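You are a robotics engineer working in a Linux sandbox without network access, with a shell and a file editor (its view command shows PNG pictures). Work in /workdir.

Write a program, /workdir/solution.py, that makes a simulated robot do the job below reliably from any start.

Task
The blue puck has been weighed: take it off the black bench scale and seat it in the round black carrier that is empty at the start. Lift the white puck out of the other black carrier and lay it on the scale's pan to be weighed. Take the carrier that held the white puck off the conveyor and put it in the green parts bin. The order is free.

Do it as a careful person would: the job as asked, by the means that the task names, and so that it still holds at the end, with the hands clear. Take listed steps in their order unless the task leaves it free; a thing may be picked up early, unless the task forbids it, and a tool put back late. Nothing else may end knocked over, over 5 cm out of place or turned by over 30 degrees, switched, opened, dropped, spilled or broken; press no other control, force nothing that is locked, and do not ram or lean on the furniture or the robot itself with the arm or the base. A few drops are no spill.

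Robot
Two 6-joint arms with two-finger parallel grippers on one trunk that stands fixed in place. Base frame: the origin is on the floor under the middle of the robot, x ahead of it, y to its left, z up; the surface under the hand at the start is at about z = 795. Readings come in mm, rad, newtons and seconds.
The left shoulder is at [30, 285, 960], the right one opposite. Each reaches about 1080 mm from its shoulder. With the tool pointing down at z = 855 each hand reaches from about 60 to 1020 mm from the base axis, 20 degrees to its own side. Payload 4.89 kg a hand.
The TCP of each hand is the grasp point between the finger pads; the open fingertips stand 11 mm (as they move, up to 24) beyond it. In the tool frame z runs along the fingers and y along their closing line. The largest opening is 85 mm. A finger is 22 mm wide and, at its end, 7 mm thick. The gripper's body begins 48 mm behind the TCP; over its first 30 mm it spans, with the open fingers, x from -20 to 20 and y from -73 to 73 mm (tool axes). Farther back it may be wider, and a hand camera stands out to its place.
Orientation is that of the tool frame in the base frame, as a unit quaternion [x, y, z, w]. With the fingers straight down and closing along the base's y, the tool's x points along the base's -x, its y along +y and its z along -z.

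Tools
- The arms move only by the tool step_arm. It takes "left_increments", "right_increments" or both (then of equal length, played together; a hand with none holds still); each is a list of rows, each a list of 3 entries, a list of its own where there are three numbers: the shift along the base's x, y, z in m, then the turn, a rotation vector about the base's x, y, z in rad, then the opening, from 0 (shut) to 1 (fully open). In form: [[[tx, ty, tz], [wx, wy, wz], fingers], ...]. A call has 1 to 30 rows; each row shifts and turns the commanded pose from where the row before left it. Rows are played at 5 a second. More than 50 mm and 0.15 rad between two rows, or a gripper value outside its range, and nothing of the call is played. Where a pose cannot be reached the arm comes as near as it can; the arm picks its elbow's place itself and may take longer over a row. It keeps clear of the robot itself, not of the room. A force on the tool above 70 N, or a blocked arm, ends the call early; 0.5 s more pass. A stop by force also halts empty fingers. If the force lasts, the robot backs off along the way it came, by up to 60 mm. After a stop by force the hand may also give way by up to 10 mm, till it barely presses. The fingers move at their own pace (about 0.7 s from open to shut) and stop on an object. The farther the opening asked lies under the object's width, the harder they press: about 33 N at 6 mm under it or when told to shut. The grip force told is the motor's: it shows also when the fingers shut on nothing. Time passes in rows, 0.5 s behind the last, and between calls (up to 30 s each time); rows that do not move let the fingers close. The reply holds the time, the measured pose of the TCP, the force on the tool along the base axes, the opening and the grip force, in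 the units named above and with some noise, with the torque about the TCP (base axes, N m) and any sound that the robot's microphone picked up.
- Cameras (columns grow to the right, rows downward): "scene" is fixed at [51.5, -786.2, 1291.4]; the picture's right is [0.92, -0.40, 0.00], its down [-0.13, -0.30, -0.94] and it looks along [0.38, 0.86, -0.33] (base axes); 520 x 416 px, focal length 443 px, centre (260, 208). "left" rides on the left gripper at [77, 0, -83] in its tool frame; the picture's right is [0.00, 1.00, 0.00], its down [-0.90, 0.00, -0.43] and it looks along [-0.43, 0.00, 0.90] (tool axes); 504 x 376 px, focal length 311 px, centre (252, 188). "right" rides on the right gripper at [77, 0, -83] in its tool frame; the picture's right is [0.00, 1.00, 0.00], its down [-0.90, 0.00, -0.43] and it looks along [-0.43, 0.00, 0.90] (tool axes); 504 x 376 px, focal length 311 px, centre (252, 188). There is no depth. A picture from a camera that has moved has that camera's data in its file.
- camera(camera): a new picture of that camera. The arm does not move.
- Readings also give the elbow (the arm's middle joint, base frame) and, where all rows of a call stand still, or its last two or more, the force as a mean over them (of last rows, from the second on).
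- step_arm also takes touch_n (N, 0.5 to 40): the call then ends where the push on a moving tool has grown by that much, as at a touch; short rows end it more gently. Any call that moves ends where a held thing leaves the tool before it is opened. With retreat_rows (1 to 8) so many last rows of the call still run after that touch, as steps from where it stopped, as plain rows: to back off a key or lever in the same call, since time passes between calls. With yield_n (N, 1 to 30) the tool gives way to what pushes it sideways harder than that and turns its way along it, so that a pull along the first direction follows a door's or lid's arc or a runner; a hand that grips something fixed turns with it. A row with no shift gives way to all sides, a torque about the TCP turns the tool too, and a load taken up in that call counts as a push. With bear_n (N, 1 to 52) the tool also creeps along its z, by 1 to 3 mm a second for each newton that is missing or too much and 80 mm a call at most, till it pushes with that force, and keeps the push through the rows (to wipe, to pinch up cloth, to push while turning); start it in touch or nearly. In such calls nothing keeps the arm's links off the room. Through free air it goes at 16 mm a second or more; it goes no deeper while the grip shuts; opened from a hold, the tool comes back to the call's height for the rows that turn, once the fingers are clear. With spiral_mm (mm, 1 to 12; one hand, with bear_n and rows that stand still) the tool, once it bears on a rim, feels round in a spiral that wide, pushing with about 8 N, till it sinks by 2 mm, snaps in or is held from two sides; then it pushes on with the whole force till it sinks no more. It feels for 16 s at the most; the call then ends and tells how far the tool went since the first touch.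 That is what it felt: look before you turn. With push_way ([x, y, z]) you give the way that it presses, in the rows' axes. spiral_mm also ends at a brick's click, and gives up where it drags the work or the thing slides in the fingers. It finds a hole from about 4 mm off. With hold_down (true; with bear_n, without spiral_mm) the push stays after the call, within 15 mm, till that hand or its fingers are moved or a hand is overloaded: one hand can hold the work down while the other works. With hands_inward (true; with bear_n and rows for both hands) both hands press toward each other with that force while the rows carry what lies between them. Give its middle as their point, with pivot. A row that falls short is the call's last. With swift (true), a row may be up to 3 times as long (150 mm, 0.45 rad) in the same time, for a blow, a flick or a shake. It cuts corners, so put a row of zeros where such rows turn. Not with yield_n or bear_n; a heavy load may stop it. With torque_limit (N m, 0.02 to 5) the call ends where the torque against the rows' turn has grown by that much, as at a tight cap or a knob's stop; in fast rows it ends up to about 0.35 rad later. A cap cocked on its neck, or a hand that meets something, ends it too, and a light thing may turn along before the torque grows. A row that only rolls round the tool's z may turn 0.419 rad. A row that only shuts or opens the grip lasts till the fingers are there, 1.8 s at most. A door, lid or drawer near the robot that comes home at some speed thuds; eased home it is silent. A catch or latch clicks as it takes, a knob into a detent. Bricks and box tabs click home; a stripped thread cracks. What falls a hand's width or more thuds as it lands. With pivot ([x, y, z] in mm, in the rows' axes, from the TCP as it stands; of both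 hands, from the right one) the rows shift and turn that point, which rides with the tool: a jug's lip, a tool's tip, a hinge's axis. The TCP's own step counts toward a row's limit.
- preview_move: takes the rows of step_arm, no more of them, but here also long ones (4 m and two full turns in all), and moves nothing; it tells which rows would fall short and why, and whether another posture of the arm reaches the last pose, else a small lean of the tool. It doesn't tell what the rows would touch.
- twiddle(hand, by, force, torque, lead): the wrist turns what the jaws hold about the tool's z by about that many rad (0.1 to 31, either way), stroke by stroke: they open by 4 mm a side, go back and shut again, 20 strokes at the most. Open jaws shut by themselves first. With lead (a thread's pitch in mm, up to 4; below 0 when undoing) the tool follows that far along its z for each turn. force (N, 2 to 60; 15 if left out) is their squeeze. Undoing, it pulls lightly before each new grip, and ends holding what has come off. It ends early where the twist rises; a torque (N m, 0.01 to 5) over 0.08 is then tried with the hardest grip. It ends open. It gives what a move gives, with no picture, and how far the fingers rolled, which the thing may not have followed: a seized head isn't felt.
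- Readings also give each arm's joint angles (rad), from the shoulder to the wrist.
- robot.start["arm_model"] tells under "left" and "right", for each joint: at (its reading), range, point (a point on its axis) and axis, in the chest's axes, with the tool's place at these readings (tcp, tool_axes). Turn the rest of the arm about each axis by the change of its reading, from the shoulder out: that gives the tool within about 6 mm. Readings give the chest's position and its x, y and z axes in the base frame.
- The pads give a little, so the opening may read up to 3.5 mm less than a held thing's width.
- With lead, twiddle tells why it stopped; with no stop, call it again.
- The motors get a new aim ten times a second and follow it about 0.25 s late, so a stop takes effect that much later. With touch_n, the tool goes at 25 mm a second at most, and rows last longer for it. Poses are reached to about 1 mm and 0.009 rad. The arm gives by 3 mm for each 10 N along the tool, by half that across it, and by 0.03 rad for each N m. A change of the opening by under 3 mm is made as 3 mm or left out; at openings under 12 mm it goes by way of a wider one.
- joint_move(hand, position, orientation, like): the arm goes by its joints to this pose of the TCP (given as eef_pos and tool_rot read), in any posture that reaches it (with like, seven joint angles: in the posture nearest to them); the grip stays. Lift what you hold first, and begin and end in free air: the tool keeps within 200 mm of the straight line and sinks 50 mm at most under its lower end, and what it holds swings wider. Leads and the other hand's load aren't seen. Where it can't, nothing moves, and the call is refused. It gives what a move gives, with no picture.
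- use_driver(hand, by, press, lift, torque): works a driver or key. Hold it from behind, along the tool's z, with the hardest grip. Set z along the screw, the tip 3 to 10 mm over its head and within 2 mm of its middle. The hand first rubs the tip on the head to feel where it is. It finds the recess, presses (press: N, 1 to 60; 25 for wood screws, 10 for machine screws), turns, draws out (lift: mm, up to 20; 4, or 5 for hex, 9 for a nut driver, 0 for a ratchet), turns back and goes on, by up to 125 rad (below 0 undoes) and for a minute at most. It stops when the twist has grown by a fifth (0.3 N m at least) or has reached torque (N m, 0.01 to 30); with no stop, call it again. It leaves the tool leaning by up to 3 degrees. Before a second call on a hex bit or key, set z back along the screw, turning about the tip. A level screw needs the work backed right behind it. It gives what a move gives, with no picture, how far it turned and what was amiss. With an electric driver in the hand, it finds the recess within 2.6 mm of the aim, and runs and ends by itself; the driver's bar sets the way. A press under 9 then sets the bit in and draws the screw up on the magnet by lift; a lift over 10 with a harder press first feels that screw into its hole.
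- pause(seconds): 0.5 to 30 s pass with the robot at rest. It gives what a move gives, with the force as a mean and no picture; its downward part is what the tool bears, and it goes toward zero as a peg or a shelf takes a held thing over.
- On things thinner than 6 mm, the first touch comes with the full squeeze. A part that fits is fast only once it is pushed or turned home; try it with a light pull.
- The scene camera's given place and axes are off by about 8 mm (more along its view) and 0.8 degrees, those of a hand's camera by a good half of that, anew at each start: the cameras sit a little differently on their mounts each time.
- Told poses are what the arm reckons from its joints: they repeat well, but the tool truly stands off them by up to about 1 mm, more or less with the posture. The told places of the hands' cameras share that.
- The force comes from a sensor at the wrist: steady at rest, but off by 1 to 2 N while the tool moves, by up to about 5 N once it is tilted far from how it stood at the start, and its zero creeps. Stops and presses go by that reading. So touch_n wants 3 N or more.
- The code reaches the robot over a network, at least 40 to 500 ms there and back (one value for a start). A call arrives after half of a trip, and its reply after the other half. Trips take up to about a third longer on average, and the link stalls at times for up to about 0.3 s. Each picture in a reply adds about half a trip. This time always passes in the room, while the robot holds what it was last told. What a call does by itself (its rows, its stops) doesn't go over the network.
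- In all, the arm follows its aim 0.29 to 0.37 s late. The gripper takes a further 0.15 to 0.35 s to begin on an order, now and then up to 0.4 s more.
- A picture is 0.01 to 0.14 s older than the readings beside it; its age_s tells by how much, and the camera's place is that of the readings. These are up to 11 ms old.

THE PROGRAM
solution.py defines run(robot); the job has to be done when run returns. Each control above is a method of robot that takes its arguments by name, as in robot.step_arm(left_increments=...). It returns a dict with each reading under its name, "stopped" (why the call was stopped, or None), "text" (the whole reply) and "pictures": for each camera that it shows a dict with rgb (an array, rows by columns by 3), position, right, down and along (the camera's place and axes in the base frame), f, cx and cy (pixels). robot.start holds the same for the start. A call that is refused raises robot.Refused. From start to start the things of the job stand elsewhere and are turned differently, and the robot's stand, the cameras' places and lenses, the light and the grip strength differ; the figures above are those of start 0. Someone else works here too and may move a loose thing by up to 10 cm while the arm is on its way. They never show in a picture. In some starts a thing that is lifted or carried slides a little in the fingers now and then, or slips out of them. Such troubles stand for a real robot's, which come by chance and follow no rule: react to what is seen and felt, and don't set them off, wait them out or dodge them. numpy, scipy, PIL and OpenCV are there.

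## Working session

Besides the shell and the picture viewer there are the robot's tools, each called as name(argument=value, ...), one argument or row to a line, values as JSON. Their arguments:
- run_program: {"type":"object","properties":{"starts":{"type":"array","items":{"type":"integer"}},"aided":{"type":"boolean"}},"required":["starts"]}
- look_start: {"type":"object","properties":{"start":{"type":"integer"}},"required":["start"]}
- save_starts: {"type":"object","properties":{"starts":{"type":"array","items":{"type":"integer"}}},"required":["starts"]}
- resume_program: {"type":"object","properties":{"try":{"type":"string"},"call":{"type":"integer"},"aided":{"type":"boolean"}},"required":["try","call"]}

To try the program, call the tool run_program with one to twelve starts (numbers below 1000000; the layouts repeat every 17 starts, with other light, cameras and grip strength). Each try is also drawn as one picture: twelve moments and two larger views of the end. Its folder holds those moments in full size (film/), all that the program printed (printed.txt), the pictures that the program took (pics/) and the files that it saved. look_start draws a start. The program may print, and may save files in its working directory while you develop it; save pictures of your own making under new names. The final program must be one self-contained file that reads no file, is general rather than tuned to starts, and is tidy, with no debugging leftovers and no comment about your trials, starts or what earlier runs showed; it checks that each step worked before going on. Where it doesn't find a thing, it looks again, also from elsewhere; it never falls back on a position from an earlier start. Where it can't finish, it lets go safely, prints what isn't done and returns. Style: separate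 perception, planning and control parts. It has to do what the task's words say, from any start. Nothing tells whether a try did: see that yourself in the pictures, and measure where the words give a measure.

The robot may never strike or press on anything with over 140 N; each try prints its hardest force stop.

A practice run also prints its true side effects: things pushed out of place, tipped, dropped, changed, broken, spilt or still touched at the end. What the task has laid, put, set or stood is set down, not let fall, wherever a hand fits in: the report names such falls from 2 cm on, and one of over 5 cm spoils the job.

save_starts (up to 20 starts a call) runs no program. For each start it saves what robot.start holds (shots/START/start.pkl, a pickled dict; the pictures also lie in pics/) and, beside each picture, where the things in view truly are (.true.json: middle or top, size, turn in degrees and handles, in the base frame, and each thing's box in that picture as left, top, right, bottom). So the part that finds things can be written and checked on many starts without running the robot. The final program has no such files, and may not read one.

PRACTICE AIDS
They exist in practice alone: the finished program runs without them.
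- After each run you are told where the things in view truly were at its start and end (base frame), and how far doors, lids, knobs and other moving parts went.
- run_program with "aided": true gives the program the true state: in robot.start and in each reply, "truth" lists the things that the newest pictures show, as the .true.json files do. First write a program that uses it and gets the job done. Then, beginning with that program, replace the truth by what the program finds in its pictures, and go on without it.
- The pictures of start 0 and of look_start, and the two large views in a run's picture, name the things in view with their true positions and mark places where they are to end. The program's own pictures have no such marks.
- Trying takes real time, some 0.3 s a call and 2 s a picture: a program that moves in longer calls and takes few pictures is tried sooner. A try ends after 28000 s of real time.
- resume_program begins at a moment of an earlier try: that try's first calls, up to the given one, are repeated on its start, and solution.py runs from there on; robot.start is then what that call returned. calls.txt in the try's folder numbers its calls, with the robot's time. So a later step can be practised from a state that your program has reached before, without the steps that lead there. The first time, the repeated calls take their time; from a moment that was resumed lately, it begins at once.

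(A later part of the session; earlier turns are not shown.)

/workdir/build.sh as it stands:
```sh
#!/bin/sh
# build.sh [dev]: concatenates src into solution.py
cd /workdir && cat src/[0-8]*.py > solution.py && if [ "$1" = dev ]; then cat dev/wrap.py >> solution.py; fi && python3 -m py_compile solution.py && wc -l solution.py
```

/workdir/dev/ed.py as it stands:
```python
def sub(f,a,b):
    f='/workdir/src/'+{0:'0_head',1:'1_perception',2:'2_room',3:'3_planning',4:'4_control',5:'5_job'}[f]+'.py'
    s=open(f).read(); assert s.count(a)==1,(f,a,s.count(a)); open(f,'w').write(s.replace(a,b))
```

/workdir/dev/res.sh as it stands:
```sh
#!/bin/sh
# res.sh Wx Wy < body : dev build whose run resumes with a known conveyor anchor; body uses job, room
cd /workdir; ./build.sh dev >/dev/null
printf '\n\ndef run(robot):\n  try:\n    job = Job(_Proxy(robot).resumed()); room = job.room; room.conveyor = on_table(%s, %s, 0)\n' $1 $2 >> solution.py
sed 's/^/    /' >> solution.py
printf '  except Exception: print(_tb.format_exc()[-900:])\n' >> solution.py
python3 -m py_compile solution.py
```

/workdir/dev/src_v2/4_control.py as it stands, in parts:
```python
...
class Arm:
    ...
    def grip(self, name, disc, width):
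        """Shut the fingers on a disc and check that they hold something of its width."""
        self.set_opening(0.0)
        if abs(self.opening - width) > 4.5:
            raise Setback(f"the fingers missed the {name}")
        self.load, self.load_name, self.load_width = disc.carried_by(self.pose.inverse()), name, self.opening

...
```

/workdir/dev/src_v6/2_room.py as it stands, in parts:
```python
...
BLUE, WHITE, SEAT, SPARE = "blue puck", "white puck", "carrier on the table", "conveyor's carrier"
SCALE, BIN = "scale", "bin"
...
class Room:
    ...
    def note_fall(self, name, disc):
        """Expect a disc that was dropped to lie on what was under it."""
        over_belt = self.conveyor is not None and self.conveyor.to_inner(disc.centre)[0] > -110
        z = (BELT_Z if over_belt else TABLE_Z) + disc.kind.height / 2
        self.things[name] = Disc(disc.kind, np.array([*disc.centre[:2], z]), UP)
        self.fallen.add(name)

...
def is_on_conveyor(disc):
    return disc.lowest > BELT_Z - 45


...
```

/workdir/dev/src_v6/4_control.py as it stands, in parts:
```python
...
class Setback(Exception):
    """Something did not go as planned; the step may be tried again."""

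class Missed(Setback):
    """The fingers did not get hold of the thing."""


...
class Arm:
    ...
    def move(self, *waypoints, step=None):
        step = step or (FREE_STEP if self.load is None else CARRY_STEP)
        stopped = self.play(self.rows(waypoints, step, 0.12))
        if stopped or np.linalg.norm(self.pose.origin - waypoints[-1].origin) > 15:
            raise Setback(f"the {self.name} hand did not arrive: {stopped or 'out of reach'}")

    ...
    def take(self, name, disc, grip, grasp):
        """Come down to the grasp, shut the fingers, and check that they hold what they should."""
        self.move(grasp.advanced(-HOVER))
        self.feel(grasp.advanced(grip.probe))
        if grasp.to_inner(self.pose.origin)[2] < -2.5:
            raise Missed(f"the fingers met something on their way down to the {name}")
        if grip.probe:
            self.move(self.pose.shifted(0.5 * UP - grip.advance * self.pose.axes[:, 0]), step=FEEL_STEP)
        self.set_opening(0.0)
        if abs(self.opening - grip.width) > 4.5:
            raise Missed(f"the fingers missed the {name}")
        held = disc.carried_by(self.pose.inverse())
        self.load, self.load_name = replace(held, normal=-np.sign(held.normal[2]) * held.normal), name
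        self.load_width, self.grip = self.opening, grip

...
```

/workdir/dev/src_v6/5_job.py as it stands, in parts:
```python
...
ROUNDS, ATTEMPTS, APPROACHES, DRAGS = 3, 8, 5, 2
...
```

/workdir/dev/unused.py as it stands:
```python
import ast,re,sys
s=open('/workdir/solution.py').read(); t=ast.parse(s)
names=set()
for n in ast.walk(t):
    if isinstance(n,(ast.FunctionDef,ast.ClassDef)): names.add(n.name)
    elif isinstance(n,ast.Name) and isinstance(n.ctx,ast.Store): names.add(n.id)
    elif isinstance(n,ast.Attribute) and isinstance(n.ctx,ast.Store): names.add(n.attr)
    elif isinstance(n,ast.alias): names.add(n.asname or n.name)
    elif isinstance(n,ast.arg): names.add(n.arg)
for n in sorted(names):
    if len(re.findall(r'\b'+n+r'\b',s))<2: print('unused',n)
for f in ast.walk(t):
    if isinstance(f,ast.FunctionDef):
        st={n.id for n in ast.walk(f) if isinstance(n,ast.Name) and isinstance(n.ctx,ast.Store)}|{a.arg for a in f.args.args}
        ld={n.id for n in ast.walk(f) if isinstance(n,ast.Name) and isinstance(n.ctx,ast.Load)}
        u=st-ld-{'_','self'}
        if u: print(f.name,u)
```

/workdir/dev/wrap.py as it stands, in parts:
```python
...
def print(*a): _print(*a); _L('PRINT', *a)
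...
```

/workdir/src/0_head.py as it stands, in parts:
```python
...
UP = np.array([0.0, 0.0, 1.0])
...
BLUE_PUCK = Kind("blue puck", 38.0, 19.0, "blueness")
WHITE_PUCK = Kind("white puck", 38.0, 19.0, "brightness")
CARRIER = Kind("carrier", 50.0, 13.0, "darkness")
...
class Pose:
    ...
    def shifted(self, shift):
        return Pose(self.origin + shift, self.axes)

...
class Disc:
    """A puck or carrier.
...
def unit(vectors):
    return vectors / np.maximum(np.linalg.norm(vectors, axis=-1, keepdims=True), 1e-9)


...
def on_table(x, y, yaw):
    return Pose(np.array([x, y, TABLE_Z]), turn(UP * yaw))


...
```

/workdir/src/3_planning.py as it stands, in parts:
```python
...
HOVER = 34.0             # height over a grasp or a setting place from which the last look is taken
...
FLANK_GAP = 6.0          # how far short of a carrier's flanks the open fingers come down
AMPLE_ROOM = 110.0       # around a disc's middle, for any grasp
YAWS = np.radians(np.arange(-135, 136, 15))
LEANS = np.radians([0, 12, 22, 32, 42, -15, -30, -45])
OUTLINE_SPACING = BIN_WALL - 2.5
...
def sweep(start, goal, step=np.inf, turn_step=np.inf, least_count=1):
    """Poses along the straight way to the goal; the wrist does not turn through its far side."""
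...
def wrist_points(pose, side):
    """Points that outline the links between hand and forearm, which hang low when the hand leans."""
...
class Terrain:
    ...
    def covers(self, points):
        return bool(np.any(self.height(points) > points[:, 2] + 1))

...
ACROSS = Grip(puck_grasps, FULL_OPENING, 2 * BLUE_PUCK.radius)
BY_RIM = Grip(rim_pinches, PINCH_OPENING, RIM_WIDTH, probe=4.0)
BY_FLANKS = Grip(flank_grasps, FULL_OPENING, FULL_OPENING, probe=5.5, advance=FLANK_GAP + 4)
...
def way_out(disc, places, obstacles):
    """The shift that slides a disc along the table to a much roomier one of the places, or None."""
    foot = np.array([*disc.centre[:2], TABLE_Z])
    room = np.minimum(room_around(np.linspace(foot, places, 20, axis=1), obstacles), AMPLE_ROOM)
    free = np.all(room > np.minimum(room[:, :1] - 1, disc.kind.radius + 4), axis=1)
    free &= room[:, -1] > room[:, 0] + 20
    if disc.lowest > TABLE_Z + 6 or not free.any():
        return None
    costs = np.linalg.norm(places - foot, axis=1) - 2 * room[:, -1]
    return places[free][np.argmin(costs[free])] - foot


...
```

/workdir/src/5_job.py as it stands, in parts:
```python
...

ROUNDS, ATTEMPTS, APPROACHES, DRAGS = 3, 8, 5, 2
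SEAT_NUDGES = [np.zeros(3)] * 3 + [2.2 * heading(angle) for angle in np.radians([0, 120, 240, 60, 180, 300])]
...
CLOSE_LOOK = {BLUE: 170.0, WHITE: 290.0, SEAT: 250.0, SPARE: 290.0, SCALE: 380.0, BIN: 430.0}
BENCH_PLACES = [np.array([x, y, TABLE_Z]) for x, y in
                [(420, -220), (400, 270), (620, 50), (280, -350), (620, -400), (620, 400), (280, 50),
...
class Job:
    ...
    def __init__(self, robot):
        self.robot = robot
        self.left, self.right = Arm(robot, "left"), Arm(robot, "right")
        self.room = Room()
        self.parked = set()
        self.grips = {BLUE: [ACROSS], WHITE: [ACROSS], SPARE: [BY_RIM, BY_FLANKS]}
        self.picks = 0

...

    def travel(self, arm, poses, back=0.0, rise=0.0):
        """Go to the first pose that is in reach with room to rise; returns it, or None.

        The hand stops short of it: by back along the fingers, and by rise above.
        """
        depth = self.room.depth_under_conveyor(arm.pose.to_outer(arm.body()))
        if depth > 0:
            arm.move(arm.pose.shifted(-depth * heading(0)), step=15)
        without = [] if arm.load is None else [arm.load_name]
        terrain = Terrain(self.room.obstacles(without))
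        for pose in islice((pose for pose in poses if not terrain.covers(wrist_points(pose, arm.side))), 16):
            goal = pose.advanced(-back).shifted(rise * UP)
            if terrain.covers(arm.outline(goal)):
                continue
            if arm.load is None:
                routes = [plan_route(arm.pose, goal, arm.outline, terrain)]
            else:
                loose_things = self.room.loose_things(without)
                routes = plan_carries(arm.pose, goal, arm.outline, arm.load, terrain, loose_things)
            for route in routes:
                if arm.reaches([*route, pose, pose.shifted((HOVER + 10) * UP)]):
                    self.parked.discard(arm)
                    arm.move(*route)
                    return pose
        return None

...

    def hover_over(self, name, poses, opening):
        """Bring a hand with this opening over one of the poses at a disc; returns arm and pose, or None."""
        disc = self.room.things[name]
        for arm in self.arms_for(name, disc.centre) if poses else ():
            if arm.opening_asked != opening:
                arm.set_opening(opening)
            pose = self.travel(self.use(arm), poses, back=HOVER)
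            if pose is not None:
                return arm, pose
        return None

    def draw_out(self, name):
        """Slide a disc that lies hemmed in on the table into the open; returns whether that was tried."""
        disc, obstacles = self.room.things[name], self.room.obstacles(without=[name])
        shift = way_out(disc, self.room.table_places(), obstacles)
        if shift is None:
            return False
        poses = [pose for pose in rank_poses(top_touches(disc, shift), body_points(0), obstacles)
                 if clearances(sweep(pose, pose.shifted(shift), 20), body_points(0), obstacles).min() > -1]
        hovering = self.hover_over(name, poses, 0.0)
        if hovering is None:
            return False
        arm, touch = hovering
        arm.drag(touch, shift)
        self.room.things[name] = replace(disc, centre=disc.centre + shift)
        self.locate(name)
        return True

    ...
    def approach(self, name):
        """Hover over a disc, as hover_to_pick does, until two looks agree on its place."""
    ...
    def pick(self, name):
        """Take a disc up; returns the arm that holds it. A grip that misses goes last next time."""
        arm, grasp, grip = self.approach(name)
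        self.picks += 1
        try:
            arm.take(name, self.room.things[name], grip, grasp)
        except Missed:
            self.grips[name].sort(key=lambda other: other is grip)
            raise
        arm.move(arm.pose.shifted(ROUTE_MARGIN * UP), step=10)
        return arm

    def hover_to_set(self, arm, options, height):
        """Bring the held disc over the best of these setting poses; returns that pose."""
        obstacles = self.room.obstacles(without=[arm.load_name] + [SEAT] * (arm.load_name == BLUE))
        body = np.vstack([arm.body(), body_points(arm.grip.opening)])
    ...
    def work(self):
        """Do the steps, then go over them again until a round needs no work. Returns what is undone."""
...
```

```bash
cd /workdir/dev; python3 - <<'EOF'
from ed import sub
sub(5, '''    def travel(self, arm, poses, back=0.0, rise=0.0):
        """Go to the first pose that is in reach with room to rise; returns it, or None.

        The hand stops short of it: by back along the fingers, and by rise above.
        """
''', '''    def travel(self, arm, poses, back=0.0, rise=0.0, onward=0.0):
        """Go to the first pose that is in reach with room to rise and to shift onward; returns it, or None.

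        The hand stops short of it: by back along the fingers, and by rise above.
        """
''')
sub(5, '''        for pose in islice((pose for pose in poses if not terrain.covers(wrist_points(pose, arm.side))), 16):
''', '''
        def wrist_is_clear(pose):
            way = [pose, *sweep(pose, pose.shifted(onward), 20)]
            return not any(terrain.covers(wrist_points(step, arm.side)) for step in way)

        for pose in islice(filter(wrist_is_clear, poses), 16):
''')
sub(5, "    def hover_over(self, name, poses, opening):", "    def hover_over(self, name, poses, opening, onward=0.0):")
sub(5, "poses, back=HOVER)", "poses, back=HOVER, onward=onward)")
sub(5, "hovering = self.hover_over(name, poses, 0.0)", "hovering = self.hover_over(name, poses, 0.0, onward=shift - disc.kind.height * UP)")
sub(5, "ROUNDS, ATTEMPTS, APPROACHES, DRAGS = 3, 8, 5, 2", "ROUNDS, ATTEMPTS, APPROACHES, DRAGS = 3, 8, 5, 3")
sub(3, '''    """The shift that slides a disc along the table to a much roomier one of the places, or None."""''',
 '''    """A short shift that slides a disc along the table toward a much roomier one of the places, or None."""''')
sub(3, '''    return places[free][np.argmin(costs[free])] - foot
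''', '''    shift = places[free][np.argmin(costs[free])] - foot
    return unit(shift) * min(np.linalg.norm(shift), LONGEST_DRAG)
''')
sub(3, '''AMPLE_ROOM = 110.0       # around a disc's middle, for any grasp
''', '''AMPLE_ROOM = 110.0       # around a disc's middle, for any grasp
LONGEST_DRAG = 70.0
''')
sub(4, '''class Missed(Setback):
    """The fingers did not get hold of the thing."""
''', '''class Blocked(Setback):
    """The fingers met something before they got down to the grasp."""
''')
sub(4, 'raise Missed(f"the fingers met something', 'raise Blocked(f"the fingers met something')
sub(4, 'raise Missed(f"the fingers missed', 'raise Setback(f"the fingers missed')
sub(5, '''        """Take a disc up; returns the arm that holds it. A grip that misses goes last next time."""
        arm, grasp, grip = self.approach(name)
        self.picks += 1
        try:
            arm.take(name, self.room.things[name], grip, grasp)
        except Missed:
            self.grips[name].sort(key=lambda other: other is grip)
            raise
''', '''        """Take a disc up; returns the arm that holds it.

        A carrier whose recess turns the fingers away may lie upside down: its flanks are tried next.
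        """
        arm, grasp, grip = self.approach(name)
        self.picks += 1
        self.grips[name] = GRIPS[name]
        try:
            arm.take(name, self.room.things[name], grip, grasp)
        except Blocked:
            if grip is BY_RIM and not is_on_conveyor(self.room.things[name]):
                self.grips[name] = [BY_FLANKS, BY_RIM]
            raise
''')
sub(5, "        self.grips = {BLUE: [ACROSS], WHITE: [ACROSS], SPARE: [BY_RIM, BY_FLANKS]}\n", "        self.grips = dict(GRIPS)\n")
sub(5, "BENCH_PLACES = [", "GRIPS = {BLUE: [ACROSS], WHITE: [ACROSS], SPARE: [BY_RIM, BY_FLANKS]}\nBENCH_PLACES = [")
EOF
cd ..; dev/res.sh 896 164 <<'EOF'
room.things[SCALE] = on_table(570, -85, 0); room.things[BIN] = on_table(485, 375, np.radians(-174+270)); job.parked.add(job.right)
room.things[SEAT] = Disc(CARRIER, np.array([688, -290, 801.5]), UP)
room.things[BLUE] = Disc(BLUE_PUCK, np.array([588, -85, 822.]), UP)
room.note_fall(WHITE, Disc(WHITE_PUCK, np.array([780, 80, 990.]), UP))
room.note_fall(SPARE, Disc(CARRIER, np.array([800, 200, 990.]), UP))
job.left.move(job.left.pose.shifted(40*UP))
job.survey = lambda: None
ATTEMPTS = 4; globals()['ROUNDS'] = 1
print(job.work())
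EOF
```

```text
(no output)
```

resume_program(
  try="032_start5",
  call=85,
  aided=true,
)

```text
start 5: the program ran to its end; ended at 301 s after 136 calls; force stops 0; side effects: none; picture: runs/039_start5/film.png
truly, at the start (base frame, mm): puck middle [588.0, -85.0, 822.0], turned -90.0 degrees; carrier top [688.0, -290.0, 803.0], turned 123.0 degrees; puck middle [896.0, 164.0, 963.0], turned -90.0 degrees; bench scale pan top [588.0, -85.0, 813.0], turned -90.0 degrees; puck carrier middle [896.0, 164.0, 952.0], turned -90.0 degrees; good bin top [485.0, 375.0, 799.0], turned -174.0 degrees; parts bin middle [485.0, 375.0, 857.0], turned -174.0 degrees; bench scale tare button middle [484.0, -140.0, 814.0], slid to -0.0 (shut 0.0, open 2.0); bench scale middle [570.0, -85.0, 804.0], turned -90.0 degrees
truly, at the end (base frame, mm): puck middle [688.0, -290.0, 812.0], turned -90.0 degrees; carrier top [688.0, -290.0, 803.0], turned 123.0 degrees; puck middle [592.0, -86.0, 822.0], turned -98.0 degrees; bench scale pan top [588.0, -85.0, 813.0], turned -90.0 degrees; puck carrier middle [490.0, 373.0, 805.0], turned -89.0 degrees; good bin top [485.0, 375.0, 799.0], turned -174.0 degrees; stop button middle [789.0, -367.0, 874.0], slid to -0.0 (shut 0.0, open 4.0); reset button middle [789.0, -429.0, 874.0], slid to -0.0 (shut 0.0, open 4.0); start button middle [789.0, -305.0, 874.0], slid to -0.0 (shut 0.0, open 4.0); jog button middle [789.0, -491.0, 874.0], slid to -0.0 (shut 0.0, open 4.0); parts bin middle [485.0, 375.0, 857.0], turned -174.0 degrees; read button middle [789.0, -553.0, 874.0], slid to -0.0 (shut 0.0, open 4.0); puck carrier middle [688.0, -290.0, 801.0], turned 123.0 degrees
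truly, parts that move: bench scale tare button slides from 0 (shut) to 2 (open) mm: -0 at the start, -0 to -0 on the way, -0 at the end; stop button slides from 0 (shut) to 4 (open) mm: -0 at the start, -0 to -0 on the way, -0 at the end; reset button slides from 0 (shut) to 4 (open) mm: -0 at the start, -0 to -0 on the way, -0 at the end; start button slides from 0 (shut) to 4 (open) mm: -0 at the start, -0 to -0 on the way, -0 at the end; jog button slides from 0 (shut) to 4 (open) mm: -0 at the start, -0 to -0 on the way, -0 at the end; read button slides from 0 (shut) to 4 (open) mm: -0 at the start, -0 to -0 on the way, -0 at the end; direction switch turns from -30 (shut) to 30 (open) degrees: -30 at the start, -30 to -30 on the way, -30 at the end; camera hold switch turns from -30 (shut) to 30 (open) degrees: -30 at the start, -30 to -30 on the way, -30 at the end
Setback: the fingers missed the conveyor's carrier.
[]
```

```bash
cd /workdir; grep -n "PRINT\|DROP\|IMPASSE" runs/032_start2/log.txt | head; grep PIC runs/032_start2/log.txt | cut -c1-220 | sed -n '8,14p;$p'; echo; grep -n "PRINT" runs/031_start70/log.txt | head -5; sed -n 72,92p runs/031_start70/log.txt | cut -c1-170; grep "spot \(bin\|scale\|carrier on\)" runs/031_start70/log.txt | head -6;  grep "spot white" runs/031_start70/log.txt | head -3
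```

```text
34:DROP white puck -119
92:IMPASSE white puck the white puck is nowhere to be seen
93:PRINT Setback: the white puck is nowhere to be seen.
111:DROP conveyor's carrier -151
140:DROP conveyor's carrier -115
164:PRINT Setback: the fingers missed the conveyor's carrier.
35 PIC 7 left [679.0, -25.7, 1009.1]  | puck[538, -135, 822] carrier[617, -356, 803] puck[714, 33, 833]90 K[846, 114, 952] S[520, -135, 804] K[617, -356, 801] bin[435, 261, 857]
38 PIC 8 left [630.7, -24.2, 1193.6]  | puck[538, -135, 822] carrier[617, -356, 803] puck[714, 33, 833]90 K[846, 114, 952] S[520, -135, 804] K[617, -356, 801]
41 PIC 9 left [575.6, 46.5, 1174.7]  | puck[538, -135, 822] carrier[617, -356, 803] puck[714, 33, 833]90 K[846, 114, 952] S[520, -135, 804] K[617, -356, 801] bin[435, 261, 857]
44 PIC 10 left [731.1, 29.9, 1026.9]  | puck[538, -135, 822] carrier[617, -356, 803] puck[714, 33, 833]90 K[846, 114, 952] S[520, -135, 804] bin[435, 261, 857] K[617, -356, 801]
49 PIC 11 left [694.0, -122.7, 1193.7]  | puck[538, -135, 822] carrier[617, -356, 803] puck[714, 33, 833]90 K[846, 114, 952] S[520, -135, 804] K[617, -356, 801]
53 PIC 12 left [752.3, 157.6, 1216.9]  | puck[538, -135, 822] carrier[617, -356, 803] puck[714, 33, 833]90 K[846, 114, 952] K[617, -356, 801]
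58 PIC 13 right [375.5, -224.1, 1171.1]  | puck[538, -135, 822] carrier[617, -356, 803] puck[714, 33, 833]90 K[846, 114, 952] bin[435, 261, 857] S[520, -135, 804]
157 PIC 34 left [727.2, 164.4, 1011.0]  | puck[538, -135, 822] carrier[617, -356, 803] puck[714, 33, 833]90 K[765, 142, 952] bin[435, 261, 857] S[520, -135, 804] K[617, -356, 801]

65:PRINT Setback: the white puck slipped out of the fingers.
87:PRINT Setback: the white puck slipped out of the fingers.
140:PRINT Setback: the white puck is nowhere to be seen.
157:PRINT Setback: the conveyor's carrier slipped out of the fingers.
243:PRINT Setback: the white puck is nowhere to be seen.
73 preview left left hand would fall short: row 3 (row 3: joint 3 at its end (1 is at the shoulder); short by 34.0 mm and 0.0 rad; no clear posture reaches the last p
75 t86.8 left 2  [737.2, 95.2, 1167.0] yaw 0 tip 12 F [0.1, -0.7, 0.7] o 85.1 
76 PIC 15 left [737.0, 95.2, 1166.6]  | 
   spot white puck [774.2, 93.9, 962.6] tilt 0 sup 0.94 0.0s
78 t89.1 left 4  [774.0, 93.4, 1008.2] yaw 0 tip 0 F [0.2, -0.5, 0.4] o 85.1 
79 PIC 16 left [774.3, 93.3, 1007.6]  | 
   spot white puck [774.5, 93.3, 959.5] tilt 20 sup 0.99 0.0s
81 t91.6 left 5  [759.1, 93.4, 1002.9] yaw 0 tip 19 F [0.5, -0.9, 1.0] o 85.1 
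82 PIC 17 left [759.5, 93.2, 1002.9]  | 
   spot white puck [774.8, 93.2, 960.1] tilt 19 sup 0.97 0.1s
83 t93.1 left 1  [759.9, 93.0, 1002.9] yaw 0 tip 20 F [0.3, -0.3, 0.4] o 85.1 
84 t96.4 left 12 {'touch_n': 4.0} [770.9, 93.2, 971.0] yaw 0 tip 20 F [0.4, -0.3, 0.9] o 85.1 
85 t98.5 left 1  [770.7, 93.1, 971.1] yaw 0 tip 20 F [0.1, -0.2, 1.0] o 75.7 
86 t99.9 left 2  [770.9, 93.3, 990.4] yaw 0 tip 20 F [0.4, -0.3, -1.1] o 75.7 
88 t103.2 left 24  [691.6, 96.5, 981.1] yaw 0 tip 13 F [0.6, -0.8, 0.4] o 34.3 stopped in row 9 (left hand): the held thing left the tool; the commanded pose i
PRINT Setback: the white puck slipped out of the fingers.
89 t105.2 left 1  [691.5, 96.5, 981.1] yaw 0 tip 13 F [0.2, -1.0, 0.5] o 84.7 
90 pause {'seconds': 1.0} 
92 t108.3 left 2  [699.1, 96.6, 1011.9] yaw 0 tip 0 F [0.2, -0.9, 0.1] o 84.7 
93 t109.4 left 1  [699.1, 96.7, 1012.3] yaw 0 tip 0 F [-0.1, -0.3, 0.1] o 84.7 
94 PIC 18 left [698.9, 96.7, 1012.1]  | 
   spot carrier on the table [618.0, -358.3, 801.5] tilt 0 sup 1.00 0.4s
   spot scale [521.7, -136.7, 795.0] yaw -0.3 0.4s
   spot bin [438.2, 262.4, 795.0] yaw -71.5 0.1s
   spot bin [437.1, 261.8, 795.0] yaw -71.2 0.1s
   spot carrier on the table [617.1, -356.1, 801.5] tilt 0 sup 1.00 0.0s
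   spot carrier on the table [616.6, -356.3, 801.5] tilt 0 sup 1.00 0.1s
   spot white puck [847.3, 114.6, 960.4] tilt 0 sup 1.00 1.2s
   spot white puck [846.9, 114.6, 961.3] tilt 0 sup 1.00 0.0s
   spot white puck [846.9, 114.3, 961.3] tilt 0 sup 1.00 0.0s
```

```bash
cd /workdir; dev/res.sh 846 114 <<'EOF'
room.things[SCALE] = on_table(520, -135, 0); room.things[BIN] = on_table(435, 261, np.radians(-71.3)); job.parked.add(job.right)
room.things[SEAT] = Disc(CARRIER, np.array([617, -356, 801.5]), UP)
room.things[BLUE] = Disc(BLUE_PUCK, np.array([538, -135, 822.]), UP)
room.note_fall(WHITE, Disc(WHITE_PUCK, np.array([700, 0, 990.]), UP))
room.note_fall(SPARE, Disc(CARRIER, np.array([760, 140, 990.]), UP))
job.left.move(job.left.pose.shifted(40*UP))
job.survey = lambda: None
globals().update(ATTEMPTS=4, ROUNDS=1)
print(job.work())
EOF
sed -n 140,152p runs/032_start2/log.txt | cut -c1-150
```

```text
DROP conveyor's carrier -115
142 t211.6 left 9  [674.1, 172.2, 1004.1] yaw 0 tip 0 F [-0.3, 0.4, 0.2] o 29.6 
143 t213.6 left 1  [674.1, 172.2, 1004.0] yaw 0 tip 0 F [-0.4, 0.1, 0.1] o 85.3 
144 PIC 30 left [674.2, 172.1, 1004.2]  | puck[538, -135, 822] carrier[617, -356, 803] puck[714, 33, 833]90 K[765, 142, 952] bin[435, 261, 857] S[520,
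   spot conveyor's carrier None 1.0s
146 t217.2 left 5  [626.8, 172.5, 1188.3] yaw 0 tip 0 F [0.1, 0.2, -0.5] o 85.3 
147 PIC 31 left [626.8, 172.7, 1188.4]  | puck[538, -135, 822] carrier[617, -356, 803] puck[714, 33, 833]90 K[765, 142, 952] bin[435, 261, 857] K[617,
   spot conveyor's carrier [767.0, 141.9, 949.7] tilt 0 sup 0.82 0.9s
149 t221.2 left 4  [770.4, 139.2, 1152.1] yaw 0 tip 0 F [-0.3, 0.1, -0.3] o 85.3 
150 PIC 32 left [770.4, 139.4, 1152.2]  | puck[538, -135, 822] carrier[617, -356, 803] puck[714, 33, 833]90 K[765, 142, 952] K[617, -356, 801]
   spot conveyor's carrier [765.6, 142.1, 951.1] tilt 0 sup 0.92 0.0s
FOUND conveyor's carrier [-80, 28, 156] 0 [{'name': 'puck carrier', 'centre': [765.0, 142.0, 952.0], 'size': [100.0, 100.0, 13.0], 'yaw': -88.0, 'tilt
152 t222.9 left 1  [769.6, 140.3, 1153.5] yaw 0 tip 0 F [-0.4, 1.1, 0.1] o 85.3 
```

resume_program(
  try="032_start2",
  call=163,
  aided=true,
)

```text
start 2: the program ran to its end; ended at 437 s after 119 calls; force stops 0; side effects: none; picture: runs/040_start2/film.png
truly, at the start (base frame, mm): puck middle [538.0, -135.0, 822.0], turned -90.0 degrees; carrier top [617.0, -356.0, 803.0], turned 138.0 degrees; puck middle [846.0, 114.0, 963.0], turned -90.0 degrees; bench scale pan top [538.0, -135.0, 813.0], turned -90.0 degrees; puck carrier middle [846.0, 114.0, 952.0], turned -90.0 degrees; good bin top [435.0, 261.0, 799.0], turned 18.0 degrees; bench scale tare button middle [434.0, -190.0, 814.0], slid to -0.0 (shut 0.0, open 2.0); puck carrier middle [617.0, -356.0, 801.0], turned 138.0 degrees; start button middle [739.0, -355.0, 874.0], slid to -0.0 (shut 0.0, open 4.0); bench scale middle [520.0, -135.0, 804.0], turned -90.0 degrees; parts bin middle [435.0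, 261.0, 857.0], turned 18.0 degrees; stop button middle [739.0, -417.0, 874.0], slid to -0.0 (shut 0.0, open 4.0); reset button middle [739.0, -479.0, 874.0], slid to -0.0 (shut 0.0, open 4.0)
truly, at the end (base frame, mm): puck middle [617.0, -356.0, 812.0], turned -87.0 degrees; carrier top [617.0, -356.0, 803.0], turned 138.0 degrees; puck middle [538.0, -134.0, 822.0], turned -150.0 degrees; bench scale pan top [538.0, -135.0, 813.0], turned -90.0 degrees; puck carrier middle [444.0, 247.0, 805.0], turned -81.0 degrees; good bin top [435.0, 261.0, 799.0], turned 18.0 degrees; parts bin middle [435.0, 261.0, 857.0], turned 18.0 degrees; start button middle [739.0, -355.0, 874.0], slid to -0.0 (shut 0.0, open 4.0); puck carrier middle [617.0, -356.0, 801.0], turned 138.0 degrees
truly, parts that move: bench scale tare button slides from 0 (shut) to 2 (open) mm: -0 at the start, -0 to -0 on the way, -0 at the end; start button slides from 0 (shut) to 4 (open) mm: -0 at the start, -0 to -0 on the way, -0 at the end; stop button slides from 0 (shut) to 4 (open) mm: -0 at the start, -0 to -0 on the way, -0 at the end; reset button slides from 0 (shut) to 4 (open) mm: -0 at the start, -0 to -0 on the way, -0 at the end; read button slides from 0 (shut) to 4 (open) mm: -0 at the start, -0 to -0 on the way, -0 at the end; direction switch turns from -30 (shut) to 30 (open) degrees: -30 at the start, -30 to -30 on the way, -30 at the end; camera hold switch turns from -30 (shut) to 30 (open) degrees: -30 at the start, -30 to -30 on the way, -30 at the end; speed dial turns from -60 (shut) to 60 (open) degrees: 0 at the start, 0 to 0 on the way, 0 at the end
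[]
```

```bash
cd /workdir; dev/res.sh 846 114 <<'EOF'
room.things[SCALE] = on_table(520, -135, 0); room.things[BIN] = on_table(435, 261, np.radians(-71.3)); job.parked.add(job.right)
room.things[SEAT] = Disc(CARRIER, np.array([617, -356, 801.5]), UP)
room.things[BLUE] = Disc(BLUE_PUCK, np.array([617, -356, 812.]), UP)
room.things[SPARE] = Disc(CARRIER, np.array([846, 114, 951.5]), UP)
room.note_fall(WHITE, Disc(WHITE_PUCK, np.array([692, 96, 970.]), UP))
job.survey = lambda: None
print(job.work())
EOF
```

```text
(no output)
```

resume_program(
  try="031_start70",
  call=90,
)

```text
start 70: the program ran to its end; ended at 355 s after 174 calls; force stops 0; side effects: none; picture: runs/041_start70/film.png
truly, at the start (base frame, mm): puck middle [538.0, -135.0, 822.0], turned -90.0 degrees; carrier top [617.0, -356.0, 803.0], turned 138.0 degrees; puck middle [846.0, 114.0, 963.0], turned -90.0 degrees; bench scale pan top [538.0, -135.0, 813.0], turned -90.0 degrees; puck carrier middle [846.0, 114.0, 952.0], turned -90.0 degrees; good bin top [435.0, 261.0, 799.0], turned 18.0 degrees; bench scale tare button middle [434.0, -190.0, 814.0], slid to -0.0 (shut 0.0, open 2.0); bench scale middle [520.0, -135.0, 804.0], turned -90.0 degrees; start button middle [739.0, -355.0, 874.0], slid to -0.0 (shut 0.0, open 4.0); puck carrier middle [617.0, -356.0, 801.0], turned 138.0 degrees; stop button middle [739.0, -417.0, 874.0], slid to -0.0 (shut 0.0, open 4.0)
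truly, at the end (base frame, mm): puck middle [617.0, -356.0, 812.0], turned -93.0 degrees; carrier top [617.0, -356.0, 803.0], turned 138.0 degrees; puck middle [537.0, -135.0, 822.0], turned 116.0 degrees; bench scale pan top [538.0, -135.0, 813.0], turned -90.0 degrees; puck carrier middle [445.0, 250.0, 805.0], turned -131.0 degrees; good bin top [435.0, 261.0, 799.0], turned 18.0 degrees; parts bin middle [435.0, 261.0, 857.0], turned 18.0 degrees; stop button middle [739.0, -417.0, 874.0], slid to -0.0 (shut 0.0, open 4.0); reset button middle [739.0, -479.0, 874.0], slid to -0.0 (shut 0.0, open 4.0); start button middle [739.0, -355.0, 874.0], slid to -0.0 (shut 0.0, open 4.0); jog button middle [739.0, -541.0, 874.0], slid to -0.0 (shut 0.0, open 4.0); puck carrier middle [617.0, -356.0, 801.0], turned 138.0 degrees; read button middle [739.0, -603.0, 874.0], slid to -0.0 (shut 0.0, open 4.0)
truly, parts that move: bench scale tare button slides from 0 (shut) to 2 (open) mm: -0 at the start, -0 to -0 on the way, -0 at the end; start button slides from 0 (shut) to 4 (open) mm: -0 at the start, -0 to -0 on the way, -0 at the end; stop button slides from 0 (shut) to 4 (open) mm: -0 at the start, -0 to -0 on the way, -0 at the end; reset button slides from 0 (shut) to 4 (open) mm: -0 at the start, -0 to -0 on the way, -0 at the end; jog button slides from 0 (shut) to 4 (open) mm: -0 at the start, -0 to -0 on the way, -0 at the end; read button slides from 0 (shut) to 4 (open) mm: -0 at the start, -0 to -0 on the way, -0 at the end; direction switch turns from -30 (shut) to 30 (open) degrees: -30 at the start, -30 to -30 on the way, -30 at the end; camera hold switch turns from -30 (shut) to 30 (open) degrees: -30 at the start, -30 to -30 on the way, -30 at the end
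Setback: the white puck slipped out of the fingers.
[]
```

```bash
cd /workdir; cp -r src dev/src_v7; awk 'length>110{print FILENAME": "FNR}' src/*.py; python3 dev/unused.py; ./build.sh dev; cat dev/sum.py | head -40
```

```text
unused __getattr__
unused __matmul__
unused _sys
1682 solution.py
import sys,glob,re
for d in sorted(glob.glob('/workdir/runs/'+sys.argv[1]+'_*')):
    L=open(d+'/log.txt').read().split('\n'); print('==',d.split('/')[-1],len(L))
    for i,l in enumerate(L):
        if l.startswith('PRINT') or 'EXC' in l or 'left the tool' in l or (l.startswith('   spot') and 'None' in l) or ('stopped' in l and 'changed by' not in l): print('  ',i,re.sub(r'\.0\b','',l)[:150])
```

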